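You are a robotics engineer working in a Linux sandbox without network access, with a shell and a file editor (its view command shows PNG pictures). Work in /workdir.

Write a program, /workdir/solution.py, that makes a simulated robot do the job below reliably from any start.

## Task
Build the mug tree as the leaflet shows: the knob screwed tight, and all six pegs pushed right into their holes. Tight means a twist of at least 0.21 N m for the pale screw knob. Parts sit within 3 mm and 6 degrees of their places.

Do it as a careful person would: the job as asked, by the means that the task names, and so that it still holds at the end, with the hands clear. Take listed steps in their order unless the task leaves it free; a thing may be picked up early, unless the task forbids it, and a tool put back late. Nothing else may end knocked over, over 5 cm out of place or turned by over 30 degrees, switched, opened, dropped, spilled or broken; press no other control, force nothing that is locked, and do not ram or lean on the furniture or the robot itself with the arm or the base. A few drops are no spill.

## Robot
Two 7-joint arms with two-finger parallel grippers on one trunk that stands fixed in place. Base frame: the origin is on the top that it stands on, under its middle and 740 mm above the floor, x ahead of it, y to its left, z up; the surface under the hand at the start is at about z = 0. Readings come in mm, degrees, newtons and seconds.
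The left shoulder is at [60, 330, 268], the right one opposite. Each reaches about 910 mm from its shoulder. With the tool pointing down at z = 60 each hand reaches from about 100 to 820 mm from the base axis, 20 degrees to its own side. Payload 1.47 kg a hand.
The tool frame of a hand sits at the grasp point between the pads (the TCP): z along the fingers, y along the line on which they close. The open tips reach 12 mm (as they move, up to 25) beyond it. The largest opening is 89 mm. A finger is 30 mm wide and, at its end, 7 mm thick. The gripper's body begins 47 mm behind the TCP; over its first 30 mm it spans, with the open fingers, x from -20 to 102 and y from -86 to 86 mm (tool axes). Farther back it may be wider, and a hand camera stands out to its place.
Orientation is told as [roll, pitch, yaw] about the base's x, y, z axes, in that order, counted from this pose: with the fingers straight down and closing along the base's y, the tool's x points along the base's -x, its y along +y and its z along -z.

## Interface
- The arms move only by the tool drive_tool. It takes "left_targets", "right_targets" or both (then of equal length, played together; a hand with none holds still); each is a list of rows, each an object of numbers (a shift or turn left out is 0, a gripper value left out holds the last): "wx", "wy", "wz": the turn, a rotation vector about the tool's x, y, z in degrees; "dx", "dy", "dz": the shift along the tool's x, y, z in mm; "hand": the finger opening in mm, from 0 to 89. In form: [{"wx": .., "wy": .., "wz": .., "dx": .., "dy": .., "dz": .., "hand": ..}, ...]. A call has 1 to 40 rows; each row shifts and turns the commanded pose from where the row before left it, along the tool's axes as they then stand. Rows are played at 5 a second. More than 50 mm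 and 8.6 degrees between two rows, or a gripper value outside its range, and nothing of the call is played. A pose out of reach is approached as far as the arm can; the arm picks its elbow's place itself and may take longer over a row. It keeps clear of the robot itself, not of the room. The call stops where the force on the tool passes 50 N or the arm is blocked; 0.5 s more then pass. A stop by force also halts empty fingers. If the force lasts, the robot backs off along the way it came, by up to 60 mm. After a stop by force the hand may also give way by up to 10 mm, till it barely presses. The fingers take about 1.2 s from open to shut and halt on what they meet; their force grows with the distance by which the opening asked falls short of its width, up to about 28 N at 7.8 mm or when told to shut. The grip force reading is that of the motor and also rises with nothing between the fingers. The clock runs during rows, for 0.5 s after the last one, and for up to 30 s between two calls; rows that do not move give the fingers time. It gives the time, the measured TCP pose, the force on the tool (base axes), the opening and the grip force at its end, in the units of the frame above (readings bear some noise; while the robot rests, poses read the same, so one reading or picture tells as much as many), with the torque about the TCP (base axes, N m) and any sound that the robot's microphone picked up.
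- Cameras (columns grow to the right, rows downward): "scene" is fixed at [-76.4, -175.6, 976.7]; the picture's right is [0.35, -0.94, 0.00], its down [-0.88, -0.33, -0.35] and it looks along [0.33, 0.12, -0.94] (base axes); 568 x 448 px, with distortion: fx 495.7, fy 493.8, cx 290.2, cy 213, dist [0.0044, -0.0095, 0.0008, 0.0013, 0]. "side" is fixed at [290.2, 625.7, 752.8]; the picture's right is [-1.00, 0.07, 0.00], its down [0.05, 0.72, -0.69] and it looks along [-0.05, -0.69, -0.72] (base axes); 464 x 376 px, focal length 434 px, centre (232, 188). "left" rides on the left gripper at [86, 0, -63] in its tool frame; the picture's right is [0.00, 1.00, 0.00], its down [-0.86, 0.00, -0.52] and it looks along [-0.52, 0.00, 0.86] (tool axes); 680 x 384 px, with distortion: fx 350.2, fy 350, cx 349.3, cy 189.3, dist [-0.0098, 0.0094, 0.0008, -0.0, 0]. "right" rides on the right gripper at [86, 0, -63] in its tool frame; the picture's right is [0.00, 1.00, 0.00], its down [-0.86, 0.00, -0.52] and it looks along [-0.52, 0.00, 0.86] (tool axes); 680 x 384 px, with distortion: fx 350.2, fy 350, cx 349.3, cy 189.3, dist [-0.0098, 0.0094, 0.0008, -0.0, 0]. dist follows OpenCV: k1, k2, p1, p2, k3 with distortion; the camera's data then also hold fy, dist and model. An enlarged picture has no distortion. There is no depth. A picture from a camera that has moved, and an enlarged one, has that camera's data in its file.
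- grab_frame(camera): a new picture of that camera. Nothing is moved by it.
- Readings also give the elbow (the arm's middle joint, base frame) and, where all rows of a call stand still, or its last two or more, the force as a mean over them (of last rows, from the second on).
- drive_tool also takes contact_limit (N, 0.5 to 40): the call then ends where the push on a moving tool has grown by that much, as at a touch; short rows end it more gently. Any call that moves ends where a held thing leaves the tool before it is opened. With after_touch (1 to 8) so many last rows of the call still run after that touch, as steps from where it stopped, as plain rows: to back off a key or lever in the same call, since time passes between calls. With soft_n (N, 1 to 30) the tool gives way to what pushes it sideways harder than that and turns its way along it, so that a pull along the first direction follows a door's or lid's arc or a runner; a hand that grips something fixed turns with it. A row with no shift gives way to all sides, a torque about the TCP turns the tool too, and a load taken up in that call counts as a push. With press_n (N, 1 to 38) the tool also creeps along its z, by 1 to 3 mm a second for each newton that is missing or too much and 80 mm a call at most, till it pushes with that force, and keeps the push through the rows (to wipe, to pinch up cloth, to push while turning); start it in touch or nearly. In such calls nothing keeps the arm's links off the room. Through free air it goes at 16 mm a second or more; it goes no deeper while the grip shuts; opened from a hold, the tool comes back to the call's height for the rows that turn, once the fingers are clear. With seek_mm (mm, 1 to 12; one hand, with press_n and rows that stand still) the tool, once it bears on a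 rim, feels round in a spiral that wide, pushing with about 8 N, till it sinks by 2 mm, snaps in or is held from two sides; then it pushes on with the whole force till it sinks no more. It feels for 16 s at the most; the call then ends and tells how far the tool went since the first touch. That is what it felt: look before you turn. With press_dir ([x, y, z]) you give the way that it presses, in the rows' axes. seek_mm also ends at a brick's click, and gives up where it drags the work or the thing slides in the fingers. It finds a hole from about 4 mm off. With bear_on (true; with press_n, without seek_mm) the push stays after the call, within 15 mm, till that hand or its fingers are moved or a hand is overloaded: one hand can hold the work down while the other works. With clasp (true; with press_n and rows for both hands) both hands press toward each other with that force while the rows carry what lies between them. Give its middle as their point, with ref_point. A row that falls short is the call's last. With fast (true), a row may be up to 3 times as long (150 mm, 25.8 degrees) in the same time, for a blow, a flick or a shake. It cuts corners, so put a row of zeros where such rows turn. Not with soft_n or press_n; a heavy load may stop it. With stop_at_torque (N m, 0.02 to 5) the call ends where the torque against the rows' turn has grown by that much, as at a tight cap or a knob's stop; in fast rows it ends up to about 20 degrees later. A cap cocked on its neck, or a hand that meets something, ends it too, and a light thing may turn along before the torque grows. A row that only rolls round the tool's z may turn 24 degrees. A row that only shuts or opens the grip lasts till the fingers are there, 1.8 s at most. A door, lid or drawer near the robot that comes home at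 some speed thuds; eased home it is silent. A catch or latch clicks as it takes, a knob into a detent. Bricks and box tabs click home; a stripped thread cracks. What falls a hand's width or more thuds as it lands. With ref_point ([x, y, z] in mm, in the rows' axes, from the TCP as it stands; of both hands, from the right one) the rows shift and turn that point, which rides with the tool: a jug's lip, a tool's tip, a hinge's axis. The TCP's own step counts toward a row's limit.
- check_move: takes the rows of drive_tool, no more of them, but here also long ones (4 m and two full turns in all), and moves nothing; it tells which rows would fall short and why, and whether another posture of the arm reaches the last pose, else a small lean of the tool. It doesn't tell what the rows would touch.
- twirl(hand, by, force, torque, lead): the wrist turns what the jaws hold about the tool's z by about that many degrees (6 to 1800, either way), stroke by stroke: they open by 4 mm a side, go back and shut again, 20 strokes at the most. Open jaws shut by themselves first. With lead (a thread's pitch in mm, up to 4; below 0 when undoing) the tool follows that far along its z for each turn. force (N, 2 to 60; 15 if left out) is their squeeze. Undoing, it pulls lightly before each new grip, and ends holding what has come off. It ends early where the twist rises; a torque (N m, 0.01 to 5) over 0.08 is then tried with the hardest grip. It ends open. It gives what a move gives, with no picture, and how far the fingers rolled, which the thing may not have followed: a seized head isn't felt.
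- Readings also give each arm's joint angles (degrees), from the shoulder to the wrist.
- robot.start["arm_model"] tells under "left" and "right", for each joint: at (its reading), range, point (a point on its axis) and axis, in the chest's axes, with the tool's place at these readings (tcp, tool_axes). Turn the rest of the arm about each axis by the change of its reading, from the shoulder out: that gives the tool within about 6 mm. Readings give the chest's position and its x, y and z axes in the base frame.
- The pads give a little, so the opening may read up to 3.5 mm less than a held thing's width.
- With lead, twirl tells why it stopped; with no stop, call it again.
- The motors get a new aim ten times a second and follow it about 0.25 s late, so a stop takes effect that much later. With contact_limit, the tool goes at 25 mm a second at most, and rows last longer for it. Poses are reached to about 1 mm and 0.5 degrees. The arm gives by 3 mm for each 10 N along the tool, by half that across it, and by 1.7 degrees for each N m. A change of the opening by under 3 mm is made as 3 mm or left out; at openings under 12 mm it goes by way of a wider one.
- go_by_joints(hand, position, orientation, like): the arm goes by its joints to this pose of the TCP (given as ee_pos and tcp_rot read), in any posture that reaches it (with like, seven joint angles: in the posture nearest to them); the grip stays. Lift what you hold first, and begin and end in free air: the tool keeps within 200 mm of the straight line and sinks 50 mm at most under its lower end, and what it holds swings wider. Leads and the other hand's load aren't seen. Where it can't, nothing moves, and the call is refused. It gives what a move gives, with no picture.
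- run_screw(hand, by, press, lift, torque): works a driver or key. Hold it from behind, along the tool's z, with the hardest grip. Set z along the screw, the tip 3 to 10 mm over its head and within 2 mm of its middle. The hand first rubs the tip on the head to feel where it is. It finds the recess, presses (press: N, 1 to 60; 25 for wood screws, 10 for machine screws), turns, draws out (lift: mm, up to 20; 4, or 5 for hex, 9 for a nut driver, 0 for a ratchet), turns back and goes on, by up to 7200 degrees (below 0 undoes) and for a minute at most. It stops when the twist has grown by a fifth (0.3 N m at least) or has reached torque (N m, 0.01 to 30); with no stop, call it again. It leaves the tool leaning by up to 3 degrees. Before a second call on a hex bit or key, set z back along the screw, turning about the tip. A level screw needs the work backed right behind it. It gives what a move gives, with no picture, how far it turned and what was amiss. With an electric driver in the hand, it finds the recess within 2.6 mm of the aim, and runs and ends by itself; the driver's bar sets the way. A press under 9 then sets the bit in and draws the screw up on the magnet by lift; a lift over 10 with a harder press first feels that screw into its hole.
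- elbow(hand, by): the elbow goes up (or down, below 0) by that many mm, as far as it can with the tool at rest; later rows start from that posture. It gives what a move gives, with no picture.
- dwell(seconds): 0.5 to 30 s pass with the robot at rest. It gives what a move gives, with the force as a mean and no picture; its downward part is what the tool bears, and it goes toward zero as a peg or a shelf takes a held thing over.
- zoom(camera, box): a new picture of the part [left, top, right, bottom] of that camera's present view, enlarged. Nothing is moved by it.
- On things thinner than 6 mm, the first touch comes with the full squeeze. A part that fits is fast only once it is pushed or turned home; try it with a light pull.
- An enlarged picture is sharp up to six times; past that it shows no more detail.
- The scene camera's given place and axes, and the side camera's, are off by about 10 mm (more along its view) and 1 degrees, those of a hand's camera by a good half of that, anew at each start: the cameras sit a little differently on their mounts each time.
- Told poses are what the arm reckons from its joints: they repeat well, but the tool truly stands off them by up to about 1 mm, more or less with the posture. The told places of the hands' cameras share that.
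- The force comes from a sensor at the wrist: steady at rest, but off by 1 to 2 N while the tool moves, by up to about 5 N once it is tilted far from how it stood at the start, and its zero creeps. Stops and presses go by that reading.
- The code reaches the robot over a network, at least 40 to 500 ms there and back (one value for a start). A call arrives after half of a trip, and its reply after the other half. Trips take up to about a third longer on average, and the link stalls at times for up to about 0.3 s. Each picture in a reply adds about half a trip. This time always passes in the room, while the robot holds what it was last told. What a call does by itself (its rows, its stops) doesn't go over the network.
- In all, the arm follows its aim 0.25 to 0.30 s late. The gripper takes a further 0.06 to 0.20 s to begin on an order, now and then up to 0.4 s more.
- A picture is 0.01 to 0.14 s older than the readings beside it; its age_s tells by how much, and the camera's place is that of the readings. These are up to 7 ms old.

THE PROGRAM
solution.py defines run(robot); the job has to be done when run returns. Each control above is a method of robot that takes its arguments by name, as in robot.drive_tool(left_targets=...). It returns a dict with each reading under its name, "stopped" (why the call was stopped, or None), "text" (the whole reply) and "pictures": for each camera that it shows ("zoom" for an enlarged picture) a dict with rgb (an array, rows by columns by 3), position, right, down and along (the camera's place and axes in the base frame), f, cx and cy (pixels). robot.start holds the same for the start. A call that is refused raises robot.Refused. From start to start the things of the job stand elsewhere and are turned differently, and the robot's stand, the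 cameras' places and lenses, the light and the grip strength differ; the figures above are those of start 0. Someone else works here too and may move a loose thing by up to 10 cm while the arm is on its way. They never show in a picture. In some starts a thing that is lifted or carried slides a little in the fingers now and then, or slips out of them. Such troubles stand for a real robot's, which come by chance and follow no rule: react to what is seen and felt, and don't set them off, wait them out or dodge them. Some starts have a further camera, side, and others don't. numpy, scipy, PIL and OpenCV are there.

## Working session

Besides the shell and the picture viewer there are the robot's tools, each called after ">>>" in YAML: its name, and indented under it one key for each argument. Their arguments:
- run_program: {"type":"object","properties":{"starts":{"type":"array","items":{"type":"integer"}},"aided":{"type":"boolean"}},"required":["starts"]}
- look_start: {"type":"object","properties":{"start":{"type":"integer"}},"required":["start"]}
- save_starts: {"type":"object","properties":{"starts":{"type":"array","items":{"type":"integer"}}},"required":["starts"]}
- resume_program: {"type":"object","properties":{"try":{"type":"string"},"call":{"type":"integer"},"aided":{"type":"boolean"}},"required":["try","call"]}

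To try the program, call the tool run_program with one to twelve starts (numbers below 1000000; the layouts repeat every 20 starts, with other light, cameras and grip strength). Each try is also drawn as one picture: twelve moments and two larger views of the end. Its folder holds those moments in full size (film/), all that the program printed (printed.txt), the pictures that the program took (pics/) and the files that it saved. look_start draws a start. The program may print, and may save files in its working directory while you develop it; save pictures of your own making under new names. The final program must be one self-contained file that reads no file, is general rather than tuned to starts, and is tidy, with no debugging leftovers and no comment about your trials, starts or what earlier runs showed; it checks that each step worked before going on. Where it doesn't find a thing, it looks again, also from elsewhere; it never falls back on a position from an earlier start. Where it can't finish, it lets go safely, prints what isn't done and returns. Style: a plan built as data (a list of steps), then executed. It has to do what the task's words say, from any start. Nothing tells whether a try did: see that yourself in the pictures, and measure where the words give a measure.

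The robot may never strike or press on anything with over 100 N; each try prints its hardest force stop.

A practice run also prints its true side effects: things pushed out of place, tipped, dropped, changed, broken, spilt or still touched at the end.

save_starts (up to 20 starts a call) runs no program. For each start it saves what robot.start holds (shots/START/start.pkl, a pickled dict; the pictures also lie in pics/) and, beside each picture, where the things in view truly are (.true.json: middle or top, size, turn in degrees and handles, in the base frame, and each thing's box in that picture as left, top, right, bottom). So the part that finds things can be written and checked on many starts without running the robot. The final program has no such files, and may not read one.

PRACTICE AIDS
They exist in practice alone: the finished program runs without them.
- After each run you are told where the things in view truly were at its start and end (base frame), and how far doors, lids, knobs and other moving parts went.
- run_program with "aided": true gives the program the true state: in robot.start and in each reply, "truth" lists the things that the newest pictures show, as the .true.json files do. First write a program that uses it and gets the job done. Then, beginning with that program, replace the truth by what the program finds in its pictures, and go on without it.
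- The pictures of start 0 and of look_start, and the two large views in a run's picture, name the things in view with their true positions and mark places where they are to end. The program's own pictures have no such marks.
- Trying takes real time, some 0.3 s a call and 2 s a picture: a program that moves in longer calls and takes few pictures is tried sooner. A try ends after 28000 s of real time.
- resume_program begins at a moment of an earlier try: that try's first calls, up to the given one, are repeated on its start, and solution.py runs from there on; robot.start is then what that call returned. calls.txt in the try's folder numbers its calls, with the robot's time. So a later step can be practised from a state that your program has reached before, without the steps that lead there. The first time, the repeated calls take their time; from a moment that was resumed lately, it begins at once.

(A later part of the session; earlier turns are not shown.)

```bash
cd /workdir && cat src/00_head.py src/10_arm.py
```

```text
"""Builds the mug tree: hub, spacer, hub, collar and knob on the rod, then six pegs.

Lengths are in mm, angles in degrees, poses are 4 x 4 matrices in the base frame.
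"""
import contextlib
import copy
import itertools
from dataclasses import dataclass, field, replace
from functools import cached_property

import cv2
import numpy as np
from scipy.spatial.transform import Rotation


class Trouble(Exception):
    """A step did not go as planned."""


class Lost(Trouble):
    """Something is not where it was thought to be."""


class Slipped(Lost):
    """A part has left the fingers."""


class Misjudged(Trouble):
    """Seen from near, a thing is turned otherwise than was planned for."""


class Misheld(Trouble):
    """A part has shifted in the fingers past telling how."""


class NoWay(Trouble):
    """An arm cannot get to where it is needed."""


# ---------------------------------------------------------------- geometry

UP = np.array([0.0, 0.0, 1.0])
FINGERS_DOWN = np.diag([-1.0, 1.0, -1.0])


def norm(v):
    return np.linalg.norm(v, axis=-1)


def unit(v):
    v = np.asarray(v, float)
    return v / (norm(v)[..., None] + 1e-12)


def wrap(angle, period=360.0):
    return (angle + period / 2) % period - period / 2


def bearing(v):
    return np.degrees(np.arctan2(v[..., 1], v[..., 0]))


def heading(angle, rise=0.0):
    """The unit vector with this bearing and this rise over the horizontal."""
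    a, r = np.radians(angle), np.radians(rise)
    return np.stack([np.cos(a) * np.cos(r), np.sin(a) * np.cos(r), np.sin(r) + 0 * a], -1)


def angle_between(a, b):
    return np.degrees(np.arccos(np.clip(np.sum(unit(a) * unit(b), -1), -1, 1)))


def rotation(vector):
    """Matrices of rotation vectors."""
    vector = np.asarray(vector, float)
    matrices = Rotation.from_rotvec(vector.reshape(-1, 3), degrees=True).as_matrix()
    return matrices.reshape(vector.shape[:-1] + (3, 3))


def rotation_vector(R):
    return Rotation.from_matrix(R.reshape(-1, 3, 3)).as_rotvec(degrees=True).reshape(R.shape[:-2] + (3,))


def attitude(yaw, lean=0.0):
    """Fingers down, leaning with the camera's side low (lean > 0), then turned by yaw."""
    return rotation(UP * yaw) @ rotation([0.0, -lean, 0.0]) @ FINGERS_DOWN


def pose(position, R=np.eye(3)):
    T = np.eye(4)
    T[:3, :3], T[:3, 3] = R, position
    return T


def pose_with(point, at, R):
    """The pose of orientation R that has the tool's `point` at `at`."""
    return pose(np.asarray(at, float) - R @ np.asarray(point, float), R)


def apply(T, points):
    return np.asarray(points, float) @ T[:3, :3].T + T[:3, 3]


def shifted(T, shift):
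    return pose(T[:3, 3] + shift, T[:3, :3])


def backed(T, distance):
    return shifted(T, -distance * T[:3, 2])


def turned(R, centre):
    """The motion that rotates by R about a point."""
    return pose(centre - R @ centre, R)


def upright(position, yaw=0.0):
    return pose(position, rotation(UP * yaw))


def inverse(T):
    return np.linalg.inv(T)


# ---------------------------------------------------------------- arms

ROW_SHIFT, ROW_TURN, ROWS_A_CALL = 45.0, 8.0, 40
WIDE_OPEN, EMPTY = 89.0, 4.0
STRAIGHT_ELBOW = 24.0
CAMERA_PLACE = np.array([86.0, 0.0, -63.0])
CAMERA_AXES = rotation([0.0, -31.218, 0.0]) @ rotation(UP * 90)
LINK_BALLS = np.array([  # a hinge joint (origin and y), a roll joint (z), then x, y, z and the radius
    (1, 2, 0, 0, 0, 64), (1, 2, 0, 68, 5, 60), (1, 2, 0, 66, 108, 64), (1, 2, 0, 0, 125, 56), (3, 2, -52, 0, -80, 54),
    (3, 2, -8, 32, -6, 58), (3, 4, 0, -68, 0, 60), (3, 4, -66, -66, 68, 62), (3, 4, -78, 0, 85, 56),
    (3, 4, -78, 0, 165, 52), (5, 4, 0, -18, -105, 52), (5, 4, 0, -48, -18, 58), (5, 6, 0, 0, 0, 56),
    (5, 6, -62, 0, -2, 58)], float)


def fingertip_reach(opening):
    """How far the fingertips stand beyond the TCP; they swing on links of 55 mm."""
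    return np.sqrt(55.0 ** 2 - (opening / 2 - 8.93) ** 2) - 31.5


def hand_balls(opening):
    """Balls (x, y, z, radius in the tool frame) that cover a hand."""
    half, tip = opening / 2, fingertip_reach(opening)
    balls = [(86, 0, -63, 24), (52, 0, -78, 14), (0, 0, -68, 21), (0, 0, -140, 44), (0, 0, -185, 48), (0, 0, -245, 58)]
    for s in (-1, 1):
        balls += [(x, s * (half + 3.5), tip - 4, 4.5) for x in (-11, 0, 11)]
        balls += [(x, s * (half + 6), tip - 21, 8) for x in (-7, 7)]
        balls += [(0, s * (half + 12), tip - 40, 15), (0, s * (half + 25), tip - 60, 17),
                  (0, s * 32, -68, 21), (0, s * 18, -103, 37)]
    return np.array(balls, float)


def line(start, goal, count):
    """Poses along the straight way from start to goal, without the start."""
    s = np.arange(1, count + 1)[:, None] / count
    path = np.tile(np.eye(4), (count, 1, 1))
    path[:, :3, 3] = start[:3, 3] + s * (goal[:3, 3] - start[:3, 3])
    path[:, :3, :3] = rotation(s * rotation_vector(goal[:3, :3] @ start[:3, :3].T)) @ start[:3, :3]
    return path


def lengths(start, path):
    """The shift and the turn of each step of a path."""
    before = np.concatenate([start[None], path[:-1]])
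    turn = rotation_vector(path[:, :3, :3] @ before[:, :3, :3].transpose(0, 2, 1))
    return norm(path[:, :3, 3] - before[:, :3, 3]), norm(turn)


def resample(start, path, step=ROW_SHIFT, turn=ROW_TURN):
    """The same way in steps of at most this size, with a gentle start and end."""
    shifts, turns = lengths(start, path)
    run = np.r_[0, np.cumsum(np.maximum(shifts / step, turns / turn) + 1e-9)]
    ease = min(0.3, run[-1] / 2) if run[-1] * np.max(step) > 30 else 0.0
    marks = np.linspace(ease, run[-1] - ease, int(np.ceil(run[-1] - 2 * ease)) + 1)
    marks = np.r_[marks, run[-1]] if ease else marks[1:]
    poses = np.concatenate([start[None], path])
    index = np.clip(np.searchsorted(run, marks) - 1, 0, len(path) - 1)
    s = ((marks - run[index]) / (run[index + 1] - run[index]))[:, None]
    a, b = poses[index], poses[index + 1]
    out = a.copy()
    out[:, :3, 3] += s * (b[:, :3, 3] - a[:, :3, 3])
    out[:, :3, :3] = rotation(s * rotation_vector(b[:, :3, :3] @ a[:, :3, :3].transpose(0, 2, 1))) @ a[:, :3, :3]
    return out


def rows_for(start, path, opening=None):
    """A path as rows of drive_tool."""
    rows = []
    for before, after in zip([start, *path], path):
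        step = inverse(before) @ after
        values = np.r_[step[:3, 3], rotation_vector(step[:3, :3])]
        rows.append({key: round(float(v), 4) for key, v in zip(("dx", "dy", "dz", "wx", "wy", "wz"), values)})
        if opening is not None:
            rows[-1]["hand"] = float(opening)
    return rows


class Linkage:
    """The joints of one arm. Works on many postures at once."""

    def __init__(self, start, side):
        model = start["arm_model"][side]
        chest = pose(start["chest position"], np.array(start["chest axes"]).T)
        self.zero = np.array(model["at"])
        self.low, self.high = np.array(model["range"], float).T
        self.points = apply(chest, model["point"])
        self.axes = unit(np.array(model["axis"]) @ chest[:3, :3].T)
        self.tool = chest @ pose(model["tcp"], np.array(model["tool_axes"]).T)
        self.shoulder = self.points[1]
        self.skew = np.cross(np.eye(3), self.axes[:, None])

    def forward(self, joints):
        """The tool's poses, and a point on each joint's axis and its direction."""
        angle = np.radians(joints - self.zero)[..., None, None]
        turns = np.eye(3) + np.sin(angle) * self.skew + (1 - np.cos(angle)) * (self.skew @ self.skew)
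        R, t = np.tile(np.eye(3), (len(joints), 1, 1)), np.zeros((len(joints), 3))
        points, axes = np.empty((2, len(joints), 7, 3))
        for i in range(7):
            points[:, i], axes[:, i] = R @ self.points[i] + t, R @ self.axes[i]
            R = R @ turns[:, i]
            t = points[:, i] - R @ self.points[i]
        T = np.tile(np.eye(4), (len(joints), 1, 1))
        T[:, :3, :3], T[:, :3, 3] = R @ self.tool[:3, :3], R @ self.tool[:3, 3] + t
        return T, points, axes

    def follow(self, joints, paths):
        """The postures along paths, by least joint motion as the robot does it, and how far each falls short."""
        joints = np.tile(np.asarray(joints, float), (len(paths), 1))
        joints[:, 3] = np.maximum(joints[:, 3], STRAIGHT_ELBOW + 4)
        postures, short = [], []
        for goal in paths.transpose(1, 0, 2, 3):
            for _ in range(3):
                T, points, axes = self.forward(joints)
                turn = np.radians(rotation_vector(goal[:, :3, :3] @ T[:, :3, :3].transpose(0, 2, 1)))
                error = np.c_[(goal[:, :3, 3] - T[:, :3, 3]) / 300, turn]
                J = np.concatenate([np.cross(axes, T[:, None, :3, 3] - points) / 300, axes], -1)
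                step = J @ np.linalg.solve(J.transpose(0, 2, 1) @ J + 1e-4 * np.eye(6), error[..., None])
                step = np.degrees(step[..., 0])
                joints = np.clip(joints + step / np.maximum(norm(step)[:, None] / 30, 1), self.low, self.high)
            postures.append(joints)
            short.append(300 * norm(error))
        return np.stack(postures, 1), np.stack(short, 1)

    def slack(self, joints):
        """How far the joint that is nearest to an end of its range is from it."""
        return np.minimum(np.minimum(joints - self.low, self.high - joints).min(-1), joints[..., 3] - STRAIGHT_ELBOW)

    def balls(self, joints):
        """Balls that cover the arm from the shoulder to the wrist. The left arm is the right one's mirror image."""
        _, points, axes = self.forward(joints)
        hinge, roll = LINK_BALLS[:, :2].T.astype(int)
        y, z = (axes[:, joint] * np.sign(self.axes[0, 2]) for joint in (hinge, roll))
        frames = np.stack([np.cross(axes[:, hinge], z), y, z], 2)
        centres = points[:, hinge] + np.einsum("nkij,ki->nkj", frames, LINK_BALLS[:, 2:5])
        return np.concatenate([centres, np.broadcast_to(LINK_BALLS[:, 5:], centres.shape[:2] + (1,))], -1)


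class Arm:
    """One arm: its readings, the pose it was last told to take, and its moves.

    `load` is the thing in its fingers, in the tool frame. `duty` tells what keeps it where it is, if anything.
    """

    def __init__(self, rig, side):
        self.rig, self.side = rig, side
        self.linkage = Linkage(rig.robot.start, side)
        self.aim = self.pose
        self.load = self.duty = None

    def reading(self, name):
        return np.array(self.rig.readings[f"{self.side}_{name}"], float)

    @property
    def pose(self):
        R = Rotation.from_euler("xyz", self.reading("tcp_rot"), degrees=True).as_matrix()
        return pose(self.reading("ee_pos"), R @ FINGERS_DOWN)

    @property
    def joints(self):
        return self.reading("joint angles")

    @property
    def opening(self):
        return float(self.reading("opening"))

    @property
    def force(self):
        return self.reading("contact_force")

    @property
    def twist(self):
        return -float(self.reading("ft_torque") @ self.pose[:3, 2])

    @property
    def carried(self):
        """The load in the base frame."""
        return self.load.moved(self.pose)

    def balls(self):
        """Balls that cover the arm, the hand and its load as they stand."""
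        hand = np.concatenate([hand_balls(self.opening)] + ([self.load.balls()] if self.load else []))
        return np.r_[np.c_[apply(self.pose, hand[:, :3]), hand[:, 3]], self.linkage.balls(self.joints[None])[0]]

    def drive(self, rows, **options):
        """Plays rows, and makes sure that the load is still there. Returns the robot's reply."""
        opening = self.opening
        reply = self.rig.call("drive_tool", **{f"{self.side}_targets": rows}, **options)
        if self.load and self.opening < max(opening - 3, EMPTY):
            self.rig.call("dwell", seconds=1.0)
            if self.opening < EMPTY:
                name, self.load, self.aim = self.load.shape.name, None, self.pose
                raise Slipped(f"the {name} slipped out of the fingers")
        return reply

    def follow(self, path, opening=None, pushing=False, **options):
        """Drives along poses. Returns why the robot stopped short, or None.

        A tool that is `pushing` is meant to stand off its aim.
        """
        for first in range(0, len(path), ROWS_A_CALL):
            part = path[first:first + ROWS_A_CALL]
            reply = self.drive(rows_for(self.aim, part, opening), **options)
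            if not (pushing or reply["stopped"] or self.is_at(part[-1])):  # the arm may only be late
                self.rig.call("dwell", seconds=1.5)
            on_course = pushing or self.is_at(part[-1])
            self.aim = part[-1] if on_course and not reply["stopped"] else self.pose
            if reply["stopped"]:
                return reply["stopped"]
        return None

    def is_at(self, T, shift=4.0, turn=2.0):
        return bool((np.ravel(lengths(self.pose, T[None])) < (shift, turn)).all())

    def move(self, goal, step=ROW_SHIFT, **options):
        return self.follow(resample(self.aim, goal[None], step), **options)

    def steer(self, goal, step=ROW_SHIFT, **options):
        """Moves by as much as the measured pose is off the goal, which makes up for friction in the joints."""
        return self.move(goal @ inverse(self.pose) @ self.aim, step, **options)

    def roll(self, angle, opening, step=23.5, lead=0.0, **options):
        """Sets the fingers, then turns about the tool's z, going along it by `lead` for each full turn."""
        parts = np.linspace(0, angle, int(np.ceil(abs(angle) / step)) + 1)
        return self.follow(np.array([self.aim @ upright(UP * lead * a / 360, a) for a in parts]), opening, **options)

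    def roll_room(self, way):
        """How far the tool can still roll that way (+1 or -1) before the wrist nears its end."""
        path = np.array([self.aim @ upright(0, way * angle) for angle in range(0, 361, 10)])
        wrist = np.abs(self.linkage.follow(self.joints, path[None])[0][0, :, 6])
        beyond = (wrist[1:] > self.linkage.high[6] - 12) & (np.diff(wrist) >= 0)
        return 10.0 * np.argmax(np.r_[beyond, True])

    def rest(self, rows=3):
        """Stands still, which gives the force as a mean."""
        self.follow(np.array([self.aim] * rows), pushing=True)
        return self.force

    def set_fingers(self, opening):
        self.follow(self.aim[None], opening, pushing=True)
        return self.opening

    def regrip(self, opening):
        """Stops pushing, lets go of a load that is held up by something else, and shuts the fingers on it anew."""
        self.move(self.pose, pushing=True)
        self.set_fingers(opening)
        self.set_fingers(0)

    def release(self, opening):
        self.load = self.duty = None
        self.set_fingers(opening)

    def bear_down(self, force):
        """Presses straight down, and goes on doing so while the other hand works."""
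        self.drive([{"dz": 0.0}] * 2, press_n=force, press_dir=(-self.pose[2, :3]).tolist(), bear_on=True)
        self.aim = self.pose

    @property
    def crooked(self):
        """Whether the elbow has wandered far to one side, as it does over many moves."""
        return abs(self.joints[2]) > 25

    def straighten(self):
        """Brings a crooked arm back to a plain posture at the same pose. Needs free air round it."""
        if self.crooked and not self.load:
            plain = np.array([0, -35, 0, 120, 0, 90, self.joints[6]])
            start = self.linkage.forward(plain[None])[0][0]
            like = self.linkage.follow(plain, line(start, self.aim, 12)[None])[0][0, -1]
            with contextlib.suppress(Trouble):
                self.rig.call("go_by_joints", hand=self.side, position=self.reading("ee_pos").tolist(),
                              orientation=self.reading("tcp_rot").tolist(), like=like.tolist())
            self.aim = self.pose

    def can_follow(self, path):
        """Asks the robot itself, which knows its own body best."""
        rows = rows_for(self.aim, resample(self.aim, path, 100, 20)[:ROWS_A_CALL])
        try:
            return "would fall short" not in self.rig.robot.check_move(**{f"{self.side}_targets": rows})["text"]
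        except self.rig.robot.Refused:
            return True


class Rig:
    """The robot with its newest readings."""

    def __init__(self, robot):
        self.robot = robot
        self.readings = dict(robot.start)
        self.arms = [Arm(self, side) for side in ("left", "right")]

    def call(self, control, **arguments):
        try:
            reply = getattr(self.robot, control)(**arguments)
        except self.robot.Refused as refusal:
            raise Trouble(f"{control} was refused: {refusal}") from refusal
        self.readings.update(reply)
        return reply

    def other(self, arm):
        return self.arms[arm is self.arms[0]]
```

```bash
cd /workdir && cat src/50_hands.py
```

```text
# ---------------------------------------------------------------- going, looking, taking

HOVER, USUAL_COST = 95.0, 7.0
RAISING_LEANS = [25, 15, -60, -70]  # at which a thing that lies can be taken so as to stand it up
CRAMPED_LEANS = [0, 20, -20, -40]
STATIONS = [(400, 230, 165, 20.0), (310, 130, 90, 55.0), (310, 350, 90, WIDE_OPEN)]  # x, y, yaw, opening; left arm
STATION_HEIGHT = 410.0
PARKING_PLACES = [(x, y, STATION_HEIGHT) for x, y in ((320, 430), (300, 360), (220, 520), (140, 570))]


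@dataclass
class Grip:
    """How a part is taken: where on its axis, how far the fingertips go past that point, and at what lean."""
    height: float
    depth: float
    width: float
    opening: float
    lean: float

    @property
    def least_opening(self):
        return self.width + 9

    def at(self, thing, yaw, lean=None):
        """The tool's pose. Close to the table, it grips nearer to the fingers' low corner and less deep."""
        lean = self.lean if lean is None else lean
        point = apply(thing.frame, UP * self.height)
        room = (point[2] if thing.upright else thing.shape.radius) - 2.5
        sin, cos = abs(np.sin(np.radians(lean))), np.cos(np.radians(lean))
        aside = np.clip(15 - (room - 6 * cos) / (sin + 1e-6), 0, 11) if lean else 0.0
        depth = min(self.depth, (room - (15 - aside) * sin) / cos)
        return pose_with([aside * np.sign(lean), 0, fingertip_reach(self.width) - depth], point, attitude(yaw, lean))


GRIPS = {HUB: Grip(28, 11, 57.6, 82, 35), SPACER: Grip(28, 11, 35.5, 60, 35), COLLAR: Grip(10, 7, 35.6, 60, 0),
         KNOB: Grip(25, 13, 30.8, 55, 0), PEG: Grip(49, 7, 14.0, 30, 0)}


def grip_on(thing, grasp):
    grip, length = GRIPS[thing.shape], thing.shape.height
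    return replace(grip, width=length, opening=length + 20) if thing.moved(inverse(grasp)).held_by_ends else grip


def leaning(*leans):
    """A style of grasping, which gives the tool's poses for a thing: the usual grip, at these leans."""
    def grasps(thing):
        yaws = np.arange(0, 360, 15) if thing.upright else bearing(thing.axis) + np.array([0, 180])
        return [GRIPS[thing.shape].at(thing, yaw, lean) for lean in leans for yaw in yaws]

    return grasps


def by_ends(thing):
    """Grasps of a thing that lies with its side against something: deep or, as far as its ends are flat, shallow."""
    length, depths = thing.shape.height, (5, 5 - 0.7 * thing.shape.profile[-1, 0])
    styles = itertools.product((90, 270), CRAMPED_LEANS, (0, -10, 10), depths) if length < WIDE_OPEN - 20 else ()
    return [pose_with([aside, 0, fingertip_reach(length) - depth], thing.middle, attitude(bearing(thing.axis) + turn, lean))
            for turn, lean, aside, depth in styles]


def askew(thing):
    """Grasps across a thing that lies with little room: shallow, off its middle, and rolled about its axis."""
    reach, yaw = fingertip_reach(GRIPS[thing.shape].width) - 4, bearing(thing.axis)
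    styles = itertools.product((0, 180), CRAMPED_LEANS, (0, -12, 12), (0, -20, 20, -40, 40))
    return [pose_with([aside, 0, reach], thing.middle, rotation(thing.axis * roll) @ attitude(yaw + turn, lean))
            for turn, lean, aside, roll in styles]


def picking(grasp):
    return [backed(grasp, HOVER), grasp, shifted(grasp, UP * 90)]


def setting_down(load, rest):
    """The tool's pose that puts a load in this frame, or as little above it as keeps the fingers off the table."""
    T = rest @ inverse(load.facing_camera().frame)
    corners = apply(T, [(x, 0, fingertip_reach(GRIPS[load.shape].width)) for x in (-15, 15)])
    return shifted(T, UP * np.clip(3 - corners[:, 2].min(), 0, 12))


def withdrawn(T):
    """Where a hand goes once it has let go: straight up if it points down, else mostly outward."""
    outward = -T[:3, 2] * [1, 1, 0]
    return shifted(T, UP * 90 if norm(outward) < 0.3 else unit(outward) * 105 + UP * 25)


class Hands:
    """What the two arms can do with loose things."""

    def __init__(self, robot):
        self.rig = Rig(robot)
        self.bench = Bench(self.rig)
        self.cameras = {arm: Camera(arm) for arm in self.rig.arms}

    @property
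    def free_arms(self):
        return [arm for arm in self.rig.arms if arm.duty in (None, "parked") and not arm.load]

    def carrier(self, shape):
        return next((arm for arm in self.rig.arms if arm.load and arm.load.shape is shape), None)

    def travel(self, arm, choices, opening=None):
        """Takes the arm to the first pose of the best manoeuvre. Returns that one's index, or None if none works."""
        for route in Planner(arm, self.bench, opening, arm.load).routes(choices)[:8]:
            if arm.can_follow(np.concatenate([route.path, route.work])):
                arm.duty = None
                steps = np.clip(np.minimum(route.gaps, np.roll(route.gaps, -1)), 20, ROW_SHIFT)
                stopped = arm.follow(resample(arm.aim, route.path, steps), opening)
                if stopped:
                    raise Lost(f"the {arm.side} arm was stopped on its way")
                if not arm.is_at(route.path[-1], 8, 4):
                    raise Trouble(f"the {arm.side} arm fell short")
                return route.choice
        return None

    def go(self, arm, choices, opening=None):
        """As travel, but with the other arm out of the way, and by way of its own parking place if need be."""
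        self.park(self.rig.other(arm))
        choice = self.travel(arm, choices, opening)
        if choice is None and arm.duty is None:
            self.park(arm)
            choice = self.travel(arm, choices, opening)
        if choice is None:
            raise NoWay(f"the {arm.side} arm finds no way")
        return choice

    def park(self, arm):
        """Takes an arm that has no duty up and out to its own side, well away from the tree."""
        if arm.duty is None:
            side = np.sign(arm.linkage.shoulder[1])
            places = np.repeat(PARKING_PLACES, 5, 0) * [1, side, 1]
            poses = [[pose(place, attitude(side * (45 * (k % 5) - 270)))] * 2 for k, place in enumerate(places)]
            tree = self.bench.foot.place if self.bench.foot else np.zeros(3)
            costs = np.repeat([0, 3, 3, 4], 5) + np.maximum(300 - norm((places - tree)[:, :2]), 0) / 15
            choices = Choices(poses, costs=costs)
            if self.travel(arm, choices) is None and self.detour(arm, choices) is None:
                return
            arm.duty = "parked"
            arm.straighten()

    def detour(self, arm, choices):
        """As travel, but first a little way up or inward, the fingers as they point or turned plumb."""
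        place, inward = arm.aim[:3, 3], unit((arm.linkage.shoulder - arm.aim[:3, 3]) * [1, 1, 0])
        steps = [[pose(place + UP * rise + inward * nearer, R)] * 2 for rise in (0, 100, 200) for nearer in (0, 120)
                 for R in (arm.aim[:3, :3], attitude(bearing(arm.aim[:3, 1]) - 90))]
        routes = Planner(arm, self.bench, load=arm.load).routes(Choices(steps))
        for step, route in {route.choice: route for route in routes}.items():
            if (Planner(arm, self.bench, None, arm.load, (route.work[-1], route.joints)).routes(choices)
                    and self.travel(arm, Choices([steps[step]])) is not None):
                return self.travel(arm, choices)
        return None

    def views_from_above(self, arm, shift):
        """Views of the arm's half of the table, each at another opening of the fingers."""
        side, views = np.sign(arm.linkage.shoulder[1]), []
        changes = np.array(list(itertools.product((0, -50), (0, 50), (0, -20, 20))))
        for x, y, yaw, opening in STATIONS:
            poses = [[pose([x + dx + shift[0], side * (y + dy + shift[1]), STATION_HEIGHT],
                           attitude(side * (yaw + turn + shift[2]), -15))] * 2 for dx, dy, turn in changes]
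            self.park(self.rig.other(arm))
            if self.travel(arm, Choices(poses, costs=np.abs(changes) @ [0.1, 0.1, 0.2]), opening) is not None:
                views.append(self.cameras[arm].look())
        if views and self.cameras[arm].table is None:
            self.cameras[arm].calibrate(views)
        return views

    def survey(self, may_lie=tuple(KIT)):
        """Looks the table over with each free hand, from further places for as long as a part is missing."""
        views = []
        for shift in ((0, 0, 0), (70, 60, -40), (-70, -20, 40)):
            for arm in self.free_arms:
                views += self.views_from_above(arm, shift)
            if views:
                self.bench.take_stock(views, may_lie)
            if not self.bench.missing():
                return
            may_lie = tuple(KIT)
        self.bench.misses.clear()

    def grasp_options(self, things, arms, style, onward):
        """Yields arm, thing and grasp wherever one of the choices `onward(arm, load)` can follow, the best first."""
        for arm in arms:
            self.park(self.rig.other(arm))
        queue = []
        for thing, arm in itertools.product(things, arms):
            grasps = style(thing)
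            choices = Choices([picking(grasp) for grasp in grasps], [thing])
            routes = Planner(arm, self.bench, grip_on(thing, grasps[0]).least_opening).routes(choices) if grasps else []
            queue += [(route.cost + USUAL_COST, arm, thing, grasps[choice], route)
                      for choice, route in {route.choice: route for route in routes[::-1]}.items()]
        while queue:
            queue.sort(key=lambda option: -option[0])
            _, arm, thing, grasp, route = queue.pop()
            if route is None:
                yield arm, thing, grasp
                continue
            load = thing.moved(inverse(grasp))
            planner = Planner(arm, self.bench, grip_on(thing, grasp).width, load, (route.work[-1], route.joints))
            for best in planner.routes(onward(arm, load), [thing])[:1]:
                queue.append((route.cost + best.cost, arm, thing, grasp, None))

    def take_any(self, *what):
        """Takes a thing by the first of the grasp options that the robot can do. Returns the arm, or None."""
        for arm, thing, grasp in itertools.islice(self.grasp_options(*what), 12):
            with contextlib.suppress(NoWay):
                self.take(arm, thing, grasp)
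                return arm
        return None

    def take(self, arm, thing, grasp):
        """Looks at the thing from near, takes it and lifts it."""
        grip, camera, choices = grip_on(thing, grasp), self.cameras[arm], Choices([picking(grasp)], [thing])
        opening = grip.opening if Planner(arm, self.bench, grip.opening).routes(choices) else grip.least_opening
        self.go(arm, choices, opening)
        grasp = self.bench.inspect(camera.look(), thing) @ grasp
        arm.steer(backed(grasp, 62))
        blocked = arm.steer(backed(grasp, 10), contact_limit=5) or arm.steer(grasp, 5, contact_limit=5)
        try:
            if blocked and not arm.is_at(grasp):
                raise Lost(f"something is in the way to the {thing.shape.name}")
            self.bench.confirm(camera.look(), thing, 4)
            if abs(arm.set_fingers(0) - grip.width) > 4:
                raise Lost(f"the fingers did not close on the {thing.shape.name}")
        except Lost:
            arm.release(opening)
            arm.move(backed(arm.aim, HOVER))
            raise
        load = thing.moved(inverse(arm.pose))
        arm.load = load.moved(pose([0, -load.middle[1], 0]))
        self.bench.loose.remove(thing)
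        arm.move(shifted(arm.aim, UP * 30), 10)
        arm.move(shifted(arm.aim, UP * 60))

    def fetch(self, shape, arms, onward):
        """Returns the arm that holds a part of this shape, ready for the choices `onward(arm, load)`."""
        for _ in range(5):
            if self.carrier(shape):
                return self.carrier(shape)
            things = sorted((thing for thing in self.bench.loose if thing.shape is shape),
                            key=lambda thing: norm(thing.place - self.bench.foot.place))
            if not things:
                raise Lost(f"no {shape.name} is to be seen")
            standing_up = [thing for thing in things if thing.upright and not thing.upside_down]
            if (self.take_any(standing_up, arms, leaning(GRIPS[shape].lean), onward)
                    or shape is PEG and self.take_any(things, arms, leaning(0, 20, 38, -12, -42, -55), onward)):
                return self.carrier(shape)
            if not any(self.bring_within_reach(thing) for thing in things):
                raise NoWay(f"the {shape.name} is out of reach")
        raise Trouble(f"the {shape.name} cannot be taken as it must be")

    def bring_within_reach(self, thing):
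        """Stands a thing on a free spot in front of the robot, or lays it ready for that. Returns whether it could."""
        if thing.upside_down:
            return self.relocate(thing, self.beds(thing), leaning(*RAISING_LEANS))
        if thing.upright:
            return self.relocate(thing, self.stands(thing), leaning(0, 25, -25, -50))
        return (self.relocate(thing, self.stands(thing), leaning(*RAISING_LEANS))
                or self.relocate(thing, self.beds(thing), leaning(0, 20, -20), by_ends, askew))

    def stands(self, thing):
        """Frames, each with its cost, in which a thing could stand near where it is."""
        return [(upright(spot, yaw), 0.7 * rank) for rank, spot in enumerate(self.bench.free_spots(thing.middle))
                for yaw in range(0, 360, 30)]

    def beds(self, thing):
        """Frames, each with its cost, in which a thing could lie and be taken so as to stand it up."""
        beds = [Thing(thing.shape, shifted(lying(thing.shape, yaw), spot))
                for spot in self.bench.free_spots(thing.middle) for yaw in range(0, 360, 30)]
        grip, costs = GRIPS[thing.shape], {}
        pickings = [picking(grip.at(bed, bearing(bed.axis) + 180 * (lean > 0), lean))
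                    for lean in RAISING_LEANS for bed in beds]
        routes = [route for arm in self.free_arms
                  for route in Planner(arm, self.bench, grip.opening).routes(Choices(pickings), [thing])]
        for route in routes:
            bed = beds[route.choice % len(beds)]
            costs[bed] = min(route.cost, costs.get(bed, np.inf))
        return [(bed.frame, cost) for bed, cost in costs.items()]

    @staticmethod
    def settings(load, rests):
        """Ways to set a load down in any of these frames."""
        ends = [setting_down(load, frame) for frame, _ in rests]
        return Choices([[shifted(end, UP * 50), end, backed(end, 70)] for end in ends], costs=[cost for _, cost in rests])

    def relocate(self, thing, rests, *styles):
        """Takes a thing in the first style that works and sets it down in one of these frames. Returns whether it could."""
        for style in styles:
            arm = self.take_any([thing], self.free_arms, style, lambda _, load: self.settings(load, rests))
            if arm:
                self.set_down(arm, rests)
                return True
        return False

    def set_down(self, arm, rests):
        rest = Thing(arm.load.shape, rests[self.go(arm, self.settings(arm.load, rests))][0])
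        with contextlib.suppress(Misheld):
            self.measure_load(arm)
        end = setting_down(arm.load, rest.frame)
        arm.steer(shifted(end, UP * 15), contact_limit=6)
        arm.steer(shifted(end, -UP * 3), 4, contact_limit=3)
        self.bench.loose.append(rest.moved(pose((arm.carried.middle - rest.middle) * [1, 1, 0])))
        arm.release(GRIPS[rest.shape].opening)
        arm.move(backed(arm.aim, 70))

    def measure_load(self, arm, size=None):
        """Sees how the load sits in the fingers, enlarged to `size` round its lower end if given. Returns the view."""
        view = self.cameras[arm].look(apply(arm.carried.frame, UP * 18), size)
        load, agreement = measure_held(view.in_tool_frame(), arm.load)
        if agreement < 0.45:
            raise Misheld(f"the {load.shape.name} is not in the fingers as it was")
        arm.load = load
        return view
```

```bash
cd /workdir && cat src/60_tree.py src/70_plan.py
```

```text
# ---------------------------------------------------------------- building

SEATS = {"lower hub": 98.0, "spacer": 148.0, "upper hub": 200.0, "collar": 250.0, "knob": 270.0}
THREAD_START, PITCH = 279.5, 1.25
TIGHT, AMPLY_TIGHT = 0.27, 0.38  # N m
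PEG_DEPTH = 22.0
SCOOP = [(-7, -3), (-3, -2.8), (-1, 0), (0.5, 1.5), (6, 1), (14, 0)]  # depth and rise of a peg's end on its way in
HOLD_FORCE, FOOT_FORCE = 12.0, 20.0
TURN_STROKE, TURN_FOLLOWED = 60.0, 0.88  # the pads creep on the knob, so the tree follows only this share of a stroke
ROD_NUDGES = [np.zeros(3), *heading(np.arange(45, 360, 90)), *1.8 * heading(np.arange(0, 360, 90))]
PEG_NUDGES = [(0, 0), (1.8, 0), (-1.8, 0), (3.6, 0), (0, 1), (-3.6, 0), (1.8, 1)]  # along the line of sight, and down


def peg_frame(hub_frame, angle, depth, roll=0.0):
    """A peg whose end is this deep in a hub's hole; with no roll, its x points down."""
    mouth = hub_frame @ upright(0, angle) @ pose(hole(0.0)[0], rotation([0, 90 - HOLE_RISE, 0]))
    return mouth @ upright(-UP * depth, roll)


class Builder(Hands):
    """The steps of the leaflet. Each may be called again after trouble, and then goes on from where things are."""

    def __init__(self, robot):
        super().__init__(robot)
        self.filled = []
        self.swapped = False

    def hand_for(self, place):
        """The arm nearer to a place, or the other one if the two have had to change roles."""
        return sorted(self.rig.arms, key=lambda arm: norm(arm.linkage.shoulder - place))[self.swapped]

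    def bearing_to(self, arm):
        return bearing(arm.linkage.shoulder - self.bench.foot.place)

    # ---- parts on the rod

    def threadings(self, load, seat, yaws, sixths=0):
        """Ways to look at the rod from two sides, to slide a load down it, to screw it by sixths and to withdraw."""
        manoeuvres = []
        for yaw in yaws:
            above, *seated = (upright(self.bench.foot.place + UP * z, yaw - turn) @ inverse(load.frame)
                              for z, turn in [(ROD.height + SAG, 0)] + [(seat, 60 * k) for k in range(sixths + 1)])
            manoeuvres.append([above @ pose([0, 40, 0]), above @ pose([0, -40, 0]), above, *seated, withdrawn(seated[-1])])
        return Choices(manoeuvres, self.bench.tree)

    def thread(self, arm, seat, yaw):
        """Brings the arm's load over the rod's tip and lowers it to its seat."""
        sideways = arm.aim[:3, 1]

        def over_tip(offset):
            return upright(self.bench.foot.place + UP * ROD.height + offset, yaw) @ inverse(arm.load.frame)

        arm.steer(over_tip(UP * 22))
        arm.steer(over_tip(UP * 11), contact_limit=8)
        for nudge in ROD_NUDGES:
            arm.steer(over_tip(UP * 4 + nudge), contact_limit=8)
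            if self.sink(arm, max(seat, ROD.height - 6), 3) < 3:
                break
            arm.move(shifted(arm.aim, UP * 8))
            self.measure_load(arm)
        else:
            arm.move(shifted(arm.aim, UP * 20))
            raise Trouble(f"the {arm.load.shape.name} misses the rod")
        for tilt in (0, 0, 2, -4, 6, -8):
            if arm.carried.place[2] < seat + 12:
                break
            if tilt:
                arm.move(turned(rotation(sideways * tilt), arm.carried.place + UP * 8) @ arm.aim)
            if self.sink(arm, seat, 10) >= 12:
                with contextlib.suppress(Misheld):
                    self.measure_load(arm)

    def sight_rod(self, arm, choices):
        """Takes the load to the rod and sees both of them from two sides. Returns the yaw that the load is to have."""
        bench = self.bench
        _, aside, above, *_ = choices.manoeuvres[self.go(arm, choices)]
        yaw = arm.load.moved(above).yaw
        views = [self.measure_load(arm)]
        sag = ROD.height + SAG - arm.carried.place[2]
        for goal in (arm.aim, aside):
            arm.move(shifted(goal, UP * sag))
        views.append(self.measure_load(arm))
        if arm.load.shape is HUB and bench.hubs:
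            arm.load = measure_holes(views[1].in_tool_frame(), arm.load, 15) or arm.load
        bench.measure_tree(views, [bench.rod, *bench.stack[-1:]], 9)
        return yaw

    @staticmethod
    def sink(arm, height, step):
        """Lowers the load a little past this height, or till it meets something. Returns how far short it is."""
        arm.move(shifted(arm.aim, UP * (height - 4 - arm.carried.place[2])), step, contact_limit=8)
        return arm.carried.place[2] - height

    def stack(self, shape, seat):
        """Slides a part down the rod; a second hub with its holes between those of the first."""
        bench = self.bench
        second_hub = shape is HUB and bench.hubs
        yaws = bench.hubs[0].yaw + np.array([60, 180, 300]) if second_hub else np.arange(0, 360, 20)
        arm = self.fetch(shape, self.free_arms, lambda _, load: self.threadings(load, seat, yaws))
        yaw = self.sight_rod(arm, self.threadings(arm.load, seat, yaws))
        with contextlib.suppress(Slipped):  # what slips out over the rod may well land on its seat
            self.thread(arm, seat, yaw)
        arm.release(GRIPS[shape].opening)
        arm.move(withdrawn(arm.aim), 25)
        part = Thing(shape, upright(bench.foot.place + UP * seat, yaw))
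        view = self.see_seated(arm, part)
        bench.stack.append(part)
        if shape is HUB:
            part.frame = upright(part.place, (bench.measure_hub(view, part, 2, 60) or part).yaw)
        if second_hub:
            self.stagger_hubs(arm)

    def see_seated(self, arm, part):
        """A view that shows the part on its seat. In doubt, the arm looks from other sides too."""
        start = arm.aim
        for turn in (0, 40, -40):
            aside = turned(rotation(UP * turn), part.place) @ start
            if turn == 0 or self.travel(arm, Choices([[aside] * 2])) is not None:
                view = self.cameras[arm].look(part.middle, 130)
                found = fit([view], [part], (2, 2, 2, 0, 0, 0), None, self.bench.tree, 3, holes=False)
                if conviction(view, part, found.agreement) > 1.15:
                    return view
        raise Lost(f"the {part.shape.name} is not on its seat")

    def stagger_hubs(self, arm):
        """Turns the upper hub till its holes lie midway between those of the lower one."""
        bench, grip = self.bench, GRIPS[HUB]
        for _ in range(3):
            for hub in bench.hubs:
                seen = bench.measure_hub(self.cameras[arm].look(hub.middle, 85), hub, 3, 60) or hub
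                hub.frame = upright(hub.place, seen.yaw)
            lower, upper = bench.hubs
            error = wrap(upper.yaw - lower.yaw - 60, 120)
            if abs(error) < 1.2:
                return
            grasp = grip.at(upper, bearing(arm.aim[:3, 2]))
            arm.steer(backed(grasp, 15))
            arm.steer(grasp, contact_limit=5)
            arm.set_fingers(0)
            turn = turned(rotation(-UP * error), upper.place)
            lifted = shifted(arm.aim, UP * 2.5)
            swing_round = [turned(rotation(-UP * part), upper.place) @ lifted for part in np.linspace(0, error, 9)]
            arm.follow(np.array([lifted, *swing_round, turn @ lifted, turn @ shifted(arm.aim, UP * 0.5)]))
            upper.frame = turn @ upper.frame
            arm.release(grip.opening)
            arm.move(withdrawn(arm.aim), 25)

    # ---- the knob

    def start_knob(self):
        """Sets the knob on the rod's end and gives it the first turn."""
        def choices(_, load):
            return self.threadings(load, THREAD_START, np.arange(0, 360, 20), 4)

        arm = self.fetch(KNOB, self.free_arms, choices)
        free = arm.force[2]
        self.thread(arm, THREAD_START, self.sight_rod(arm, choices(arm, arm.load)))
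        place, start = arm.carried.place, arm.aim
        angles = np.arange(0, arm.roll_room(1), ROW_TURN)
        arm.follow(np.array([shifted(turned(rotation(-UP * a), place) @ start, -UP * (2 + PITCH * a / 360))
                             for a in angles]), pushing=True)
        if not self.holds_fast(arm, free):
            arm.move(shifted(arm.aim, UP * 25), 10)
            raise Trouble("the knob has not caught its thread")
        height = THREAD_START - PITCH * angles[-1] / 360
        self.bench.stack.append(Thing(KNOB, upright(self.bench.foot.place + UP * height)))
        arm.release(GRIPS[KNOB].opening)
        arm.duty = "screwing"

    @staticmethod
    def holds_fast(arm, free):
        """Pulls lightly upward, and tells whether the load resists; `free` is the upward force in free air."""
        for _ in range(6):
            arm.move(shifted(arm.aim, UP * 2), pushing=True)
            if free - arm.force[2] > 3:
                arm.move(shifted(arm.aim, -UP * 2), pushing=True)
                return True
        return False

    def arm_on(self, duty):
        return next((arm for arm in self.rig.arms if arm.duty == duty), None)

    def over_knob(self, arm):
        """Sees where the knob is, and returns the grasp of it that keeps the hand's turn."""
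        knob = self.bench.stack[-1]
        self.bench.measure_tree([self.cameras[arm].look(knob.middle, 120)], self.bench.stack[-3:], 8)
        return GRIPS[KNOB].at(knob, bearing(-arm.aim[:3, 0]))

    def reach_for_knob(self, arm, duty):
        """Brings the open fingers round the knob, with the camera on the side away from the other arm."""
        knob, yaws = self.bench.stack[-1], np.arange(0, 360, 15)
        grasps = [GRIPS[KNOB].at(knob, yaw) for yaw in yaws]
        manoeuvres = [[backed(grasp, 65), grasp, grasp @ upright(0, -TURN_STROKE), grasp] for grasp in grasps]
        costs = 0.25 * np.maximum(np.abs(wrap(yaws - self.bearing_to(self.rig.other(arm)))) - 50, 0)
        self.go(arm, Choices(manoeuvres, [self.bench.rod, *self.bench.stack[-2:]], costs), GRIPS[KNOB].opening)
        grasp = self.over_knob(arm)
        arm.steer(backed(grasp, 42))
        if arm.steer(grasp, contact_limit=5) and not arm.is_at(grasp):
            arm.move(backed(arm.aim, 65))
            raise Lost("something is in the way to the knob")
        arm.duty = duty

    def press_foot(self, arm):
        """Holds the foot down with both fingertips on its disc."""
        foot = self.bench.foot
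        presses = [pose_with([15 * np.sign(lean), 0, fingertip_reach(60)],
                             foot.place + heading(side) * 58 + UP * 19, attitude(side + 180 * (lean > 0), lean))
                   for lean in (35, 43, -56, -68) for side in range(0, 360, 15)]
        manoeuvres = [[backed(shifted(press, UP * 12), 70), shifted(press, UP * 12), press] for press in presses]
        _, above, press = manoeuvres[self.go(arm, Choices(manoeuvres, [foot]), 60)]
        arm.steer(above, contact_limit=5)
        touched = arm.steer(shifted(press, -UP * 6), 4, contact_limit=4)
        arm.duty = "pressing"
        if not touched or not arm.is_at(press, 7, 4):
            self.stand_off(arm)
            raise Lost("the foot is not under the fingers")
        arm.bear_down(FOOT_FORCE)

    def stand_off(self, arm):
        """Ends the arm's duty at the tree and takes it off."""
        if arm.duty == "pressing":
            arm.move(shifted(arm.aim, UP * 18), 10)
        elif arm.duty in ("screwing", "holding"):
            arm.set_fingers(GRIPS[KNOB].opening)
        else:
            return
        arm.duty = None
        arm.move(backed(arm.aim, 70))

    def tighten_knob(self):
        """Runs the knob down stroke by stroke while the other hand holds the foot, and twists it tight."""
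        knob, arm = self.bench.stack[-1], self.arm_on("screwing")
        if arm is None:
            arm = self.hand_for(knob.place)
            self.reach_for_knob(arm, "screwing")
        arm.steer(self.over_knob(arm))
        self.press_foot(self.rig.other(arm))
        for _ in range(12):
            arm.roll(-arm.roll_room(-1), 44)
            before, room = arm.aim[2, 3], arm.roll_room(1)
            stopped = arm.roll(room, 0, lead=PITCH, stop_at_torque=0.12)
            height = max(knob.place[2] + arm.aim[2, 3] - before, SEATS["knob"])
            knob.frame = upright(self.bench.foot.place + UP * height)
            if stopped and "torque" in stopped and self.twist(arm) >= TIGHT:
                knob.frame = upright(self.bench.foot.place + UP * SEATS["knob"])
                self.stand_off(arm)
                self.stand_off(self.rig.other(arm))
                self.swapped = False
                return
        raise Trouble("the knob does not get tight")

    @staticmethod
    def twist(arm):
        """Takes a new grip and turns by little steps till the twist is ample or the pads slip. Returns the twist."""
        arm.roll(-min(90, arm.roll_room(-1)), 44)
        zero, most = arm.twist, 0.0
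        for _ in range(9):
            arm.roll(6, 0, 2.5, pushing=True)
            most = max(most, arm.twist - zero)
            if most > AMPLY_TIGHT:
                break
        return most

    # ---- pegs

    def insertions(self, load, hub_frames, angles, costs):
        """Ways to bring a peg into any of these holes; best with the fingers over and under it."""
        load = load.facing_camera()
        end_in_sight = load.axis[2] < -0.6 and load.axis[0] < 0.25
        rolls = np.array([90, -90, 70, -70, 110, -110, 45, -45, 0] if end_in_sight else [])
        manoeuvres = [[peg_frame(frame, angle, depth, roll) @ inverse(load.frame) for depth in (-52, PEG_DEPTH, -55)]
                      for frame, angle in zip(hub_frames, angles) for roll in rolls]
        return Choices(manoeuvres, self.bench.stack[:-1], np.add.outer(costs, np.abs(np.abs(rolls) - 90) / 10).ravel())

    def present_hole(self, arm, hub, load):
        """Has the other hand turn the tree till a free hole of this hub is in the arm's reach, and hold it."""
        bench, holder = self.bench, self.rig.other(arm)
        fresh = holder.duty != "holding"
        if fresh:
            self.reach_for_knob(holder, "holding")
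            self.shift_tree(holder, bench.roomier())
        options = [(angle, turn) for angle in HOLE_BEARINGS if (hub, angle) not in self.filled
                   for turn in range(0, 300, 20) if abs(wrap(hub.yaw + angle - turn - self.bearing_to(arm))) < 80]
        angles, turns = np.array(options).T
        frames = [hub.frame @ upright(0, -turn) for turn in turns]
        choices = self.insertions(load, frames, angles, 2 * (turns > 0) + turns / 30)
        routes = Planner(arm, bench, GRIPS[PEG].width, load).routes(choices, away=bench.pegs)
        if not routes:
            raise NoWay("no hole can be reached")
        angle, turn = options[routes[0].choice * len(options) // len(choices.manoeuvres)]
        if turn or fresh:
            self.turn_tree(holder, turn)
        return angle

    def shift_tree(self, arm, shift):
        """Carries the tree this far by its knob, just clear of the table."""
        if norm(shift) > 0:
            start = arm.aim
            arm.set_fingers(0)
            arm.move(shifted(start, UP * 6), 3)
            arm.move(shifted(start, UP * 6 + shift), 6, contact_limit=8)
            arm.move(shifted(arm.aim, -UP * 6), 3, pushing=True)
            self.bench.move_tree(pose((arm.pose[:3, 3] - start[:3, 3]) * [1, 1, 0]))

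    def turn_tree(self, arm, angle):
        """Turns the tree on the table by its knob, the way that tightens it, and then holds it down."""
        bench, other = self.bench, self.rig.other(arm)
        if Obstacles([(*bench.foot.place[:2], 112, 110, 450)]).gap(other.balls()).min() < 5:
            self.park(other)
        arm.set_fingers(GRIPS[KNOB].opening)
        arm.steer(self.over_knob(arm))
        strokes = int(np.ceil(angle / TURN_FOLLOWED / TURN_STROKE))
        for _ in range(strokes):
            arm.roll(-angle / TURN_FOLLOWED / strokes, 46)
            arm.roll(angle / TURN_FOLLOWED / strokes, 0, 8)
        bench.move_tree(turned(rotation(-UP * angle), bench.foot.place))
        if strokes and bench.pegs:
            bench.measure_turn(self.cameras[arm].look())
        if abs(arm.set_fingers(0) - GRIPS[KNOB].width) > 4:
            raise Lost("the knob is not in the fingers")
        arm.bear_down(HOLD_FORCE)

    def take_peg(self, hub):
        """Gets a peg into one hand and a free hole of this hub into its reach. Returns the arm and the hole."""
        arm = self.carrier(PEG)
        if arm:
            return arm, self.present_hole(arm, hub, arm.load)
        pegs = [thing for thing in self.bench.loose if thing.shape is PEG]
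        if not pegs:
            raise Lost("no peg is to be seen")
        arm = self.hand_for(np.mean([peg.place for peg in pegs], 0))
        self.stand_off(arm)
        if arm.crooked:
            self.park(arm)
        lean = 0 if any(peg.upright for peg in pegs) else -42
        model = Thing(PEG, standing(PEG) if lean == 0 else lying(PEG, 0))
        angle = self.present_hole(arm, hub, model.moved(inverse(GRIPS[PEG].at(model, 0, lean))))
        return self.fetch(PEG, [arm], lambda _, load: self.insertions(load, [hub.frame], [angle], [0])), angle

    def sight_hole(self, arm, hub, angle, shift, turn):
        """Sees the hub past the peg in the fingers, and returns its frame. The tree is taken to go with it."""
        view = self.cameras[arm].look(apply(hub.frame, heading(angle) * 15 + UP * 25), 80)
        seen = self.bench.measure_hub(view, hub, shift, turn, [arm.carried])
        if seen is None:
            raise Lost("the hole is not to be seen")
        level = np.array([1, 1, 0])
        self.bench.move_tree(upright(seen.place * level, seen.yaw) @ inverse(upright(hub.place * level, hub.yaw)))
        return seen.frame

    def line_up(self, arm, hub, angle, roll):
        """Brings the peg just before its hole, and returns the frame of the hub as it is seen from there."""
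        self.measure_load(arm, 100)
        goal = peg_frame(self.sight_hole(arm, hub, angle, 8, 60), angle, -22, roll) @ inverse(arm.load.frame)
        if not arm.is_at(goal, 60, 15):
            raise Misjudged("the peg and its hole are far out of line")
        arm.steer(goal, 10)
        self.measure_load(arm, 100)
        return self.sight_hole(arm, hub, angle, 2, 4)

    @staticmethod
    def push_in(arm, mouth, roll):
        """Scoops the peg's end into the hole that has this frame and pushes it home. Returns whether it got there.

        A peg that is held a little askew binds early, so it is home only when a push with a new grip gains nothing.
        """
        def depth():
            return (mouth[:3, 3] - arm.carried.place) @ axis

        def push_to(deep, step, limit):
            return arm.move(shifted(arm.aim, -axis * (deep - depth())), step, contact_limit=limit, pushing=True)

        axis = mouth[:3, 2]
        path = np.array([mouth @ upright([-rise, 0, -deep], roll) @ inverse(arm.load.frame) for deep, rise in SCOOP])
        arm.steer(path[0], 10)
        free, reached = arm.force, -np.inf
        scoop = resample(arm.aim, arm.aim @ inverse(arm.pose) @ path, 1.5)
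        if arm.follow(scoop, contact_limit=7, pushing=True) and -2.5 < depth() < 10:
            push_to(14, 1.5, 7)
        for _ in range(5 if depth() > 4 else 0):
            resists = push_to(max(depth(), PEG_DEPTH) + 4, 3, 13) or (arm.force - free) @ axis > 3
            if resists and (depth() < reached + 1.2 or reached > PEG_DEPTH + 1):
                return True
            reached = depth()
            if not 11 < reached < PEG_DEPTH + 8:
                break
            arm.regrip(GRIPS[PEG].least_opening)
        arm.move(shifted(arm.aim, axis * (30 + depth())), 8)
        return False

    def fit_peg(self, level):
        """Takes a peg and pushes it right into a free hole of the lower (0) or the upper (1) hub."""
        hub = self.bench.hubs[level]
        arm, angle = self.take_peg(hub)
        arm.load = arm.load.facing_camera()
        choices = self.insertions(arm.load, [hub.frame], [angle], [0])
        start = choices.manoeuvres[self.go(arm, choices)][0] @ arm.load.frame
        roll = bearing((inverse(peg_frame(hub.frame, angle, 0)) @ start)[:3, 0])
        for farther, down in PEG_NUDGES:
            mouth = peg_frame(self.line_up(arm, hub, angle, roll), angle, 0)
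            sight = unit(arm.carried.place - apply(arm.pose, CAMERA_PLACE))
            if self.push_in(arm, shifted(mouth, sight * farther + mouth[:3, 0] * down), roll):
                break
        else:
            raise Trouble("the peg does not go into its hole")
        arm.release(GRIPS[PEG].opening)
        arm.move(backed(arm.aim, 75), 20)
        peg = Thing(PEG, mouth @ pose(-UP * PEG_DEPTH))
        self.see_peg_home(arm, peg)
        self.bench.pegs.append(peg)
        self.filled.append((hub, angle))

    def see_peg_home(self, arm, peg):
        """Looks at a peg that has been let go, and presses on its head with shut fingertips if it stands proud."""
        start = arm.aim
        home = pose_with(UP * fingertip_reach(0), apply(peg.frame, UP * PEG.height), start[:3, :3])
        for allowed in (2.0, 3.0, 3.0):
            proud = self.bench.measure_seated_peg(self.cameras[arm].look(apply(peg.frame, UP * 50), 110), peg)
            if proud is None:
                raise Lost("the peg is not in its hole")
            if proud < allowed:
                return
            arm.move(shifted(home, peg.axis * (proud + 15)))
            arm.set_fingers(0)
            arm.steer(shifted(home, -peg.axis * 6), 2, contact_limit=12)
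            arm.move(shifted(home, peg.axis * 15), 10)
            arm.set_fingers(GRIPS[PEG].opening)
            arm.move(start)

    # ---- trouble and the end

    def recover(self, troubles):
        """Gets ready to try a step again after these troubles."""
        trouble = troubles[-1]
        again = sum(type(other) is type(trouble) for other in troubles) > 1
        if isinstance(trouble, Misjudged):
            return
        for arm in self.rig.arms:
            self.stand_off(arm)
        if isinstance(trouble, NoWay):
            self.swapped ^= len(self.bench.stack) == 5
        if isinstance(trouble, Misheld) or again and not isinstance(trouble, Lost):
            self.empty_hands()
        if isinstance(trouble, Lost) or again and isinstance(trouble, NoWay):
            self.survey()

    def empty_hands(self):
        for arm in self.rig.arms:
            if arm.load:
                self.set_down(arm, self.stands(arm.carried))

    def withdraw(self):
        """Lets go of the tree, sets down what is still held, and takes both hands away."""
        for arm in self.rig.arms:
            self.stand_off(arm)
        self.empty_hands()
        for arm in self.rig.arms:
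            self.park(arm)


# ---------------------------------------------------------------- the plan

TRIES = 12
PLAN = [
    ("find the parts", Builder.survey, [(KNOB,)]),
    ("lower hub onto the rod", Builder.stack, [HUB, SEATS["lower hub"]]),
    ("long spacer onto the rod", Builder.stack, [SPACER, SEATS["spacer"]]),
    ("upper hub onto the rod, its holes between the lower ones", Builder.stack, [HUB, SEATS["upper hub"]]),
    ("short collar onto the rod", Builder.stack, [COLLAR, SEATS["collar"]]),
    ("knob onto its thread", Builder.start_knob, []),
    ("knob tight", Builder.tighten_knob, []),
    *[(f"lower peg {number}", Builder.fit_peg, [0]) for number in (1, 2, 3)],
    *[(f"upper peg {number}", Builder.fit_peg, [1]) for number in (1, 2, 3)],
    ("hands clear", Builder.withdraw, []),
]


def carry_out(builder, name, action, arguments):
    """Does one step, trying again after trouble. Returns whether it is done."""
    troubles = []
    while len(troubles) < TRIES:
        try:
            if troubles:
                builder.recover(troubles)
            action(builder, *arguments)
            return True
        except Trouble as trouble:
            troubles.append(trouble)
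            print(f"{name}: {trouble}")
    return False


def run(robot):
    builder = Builder(robot)
    for number, step in enumerate(PLAN):
        if not carry_out(builder, *step):
            carry_out(builder, *PLAN[-1])
            print("Not done:", "; ".join(name for name, _, _ in PLAN[number:-1]) or step[0])
            return
    print("The mug tree is built.")
```

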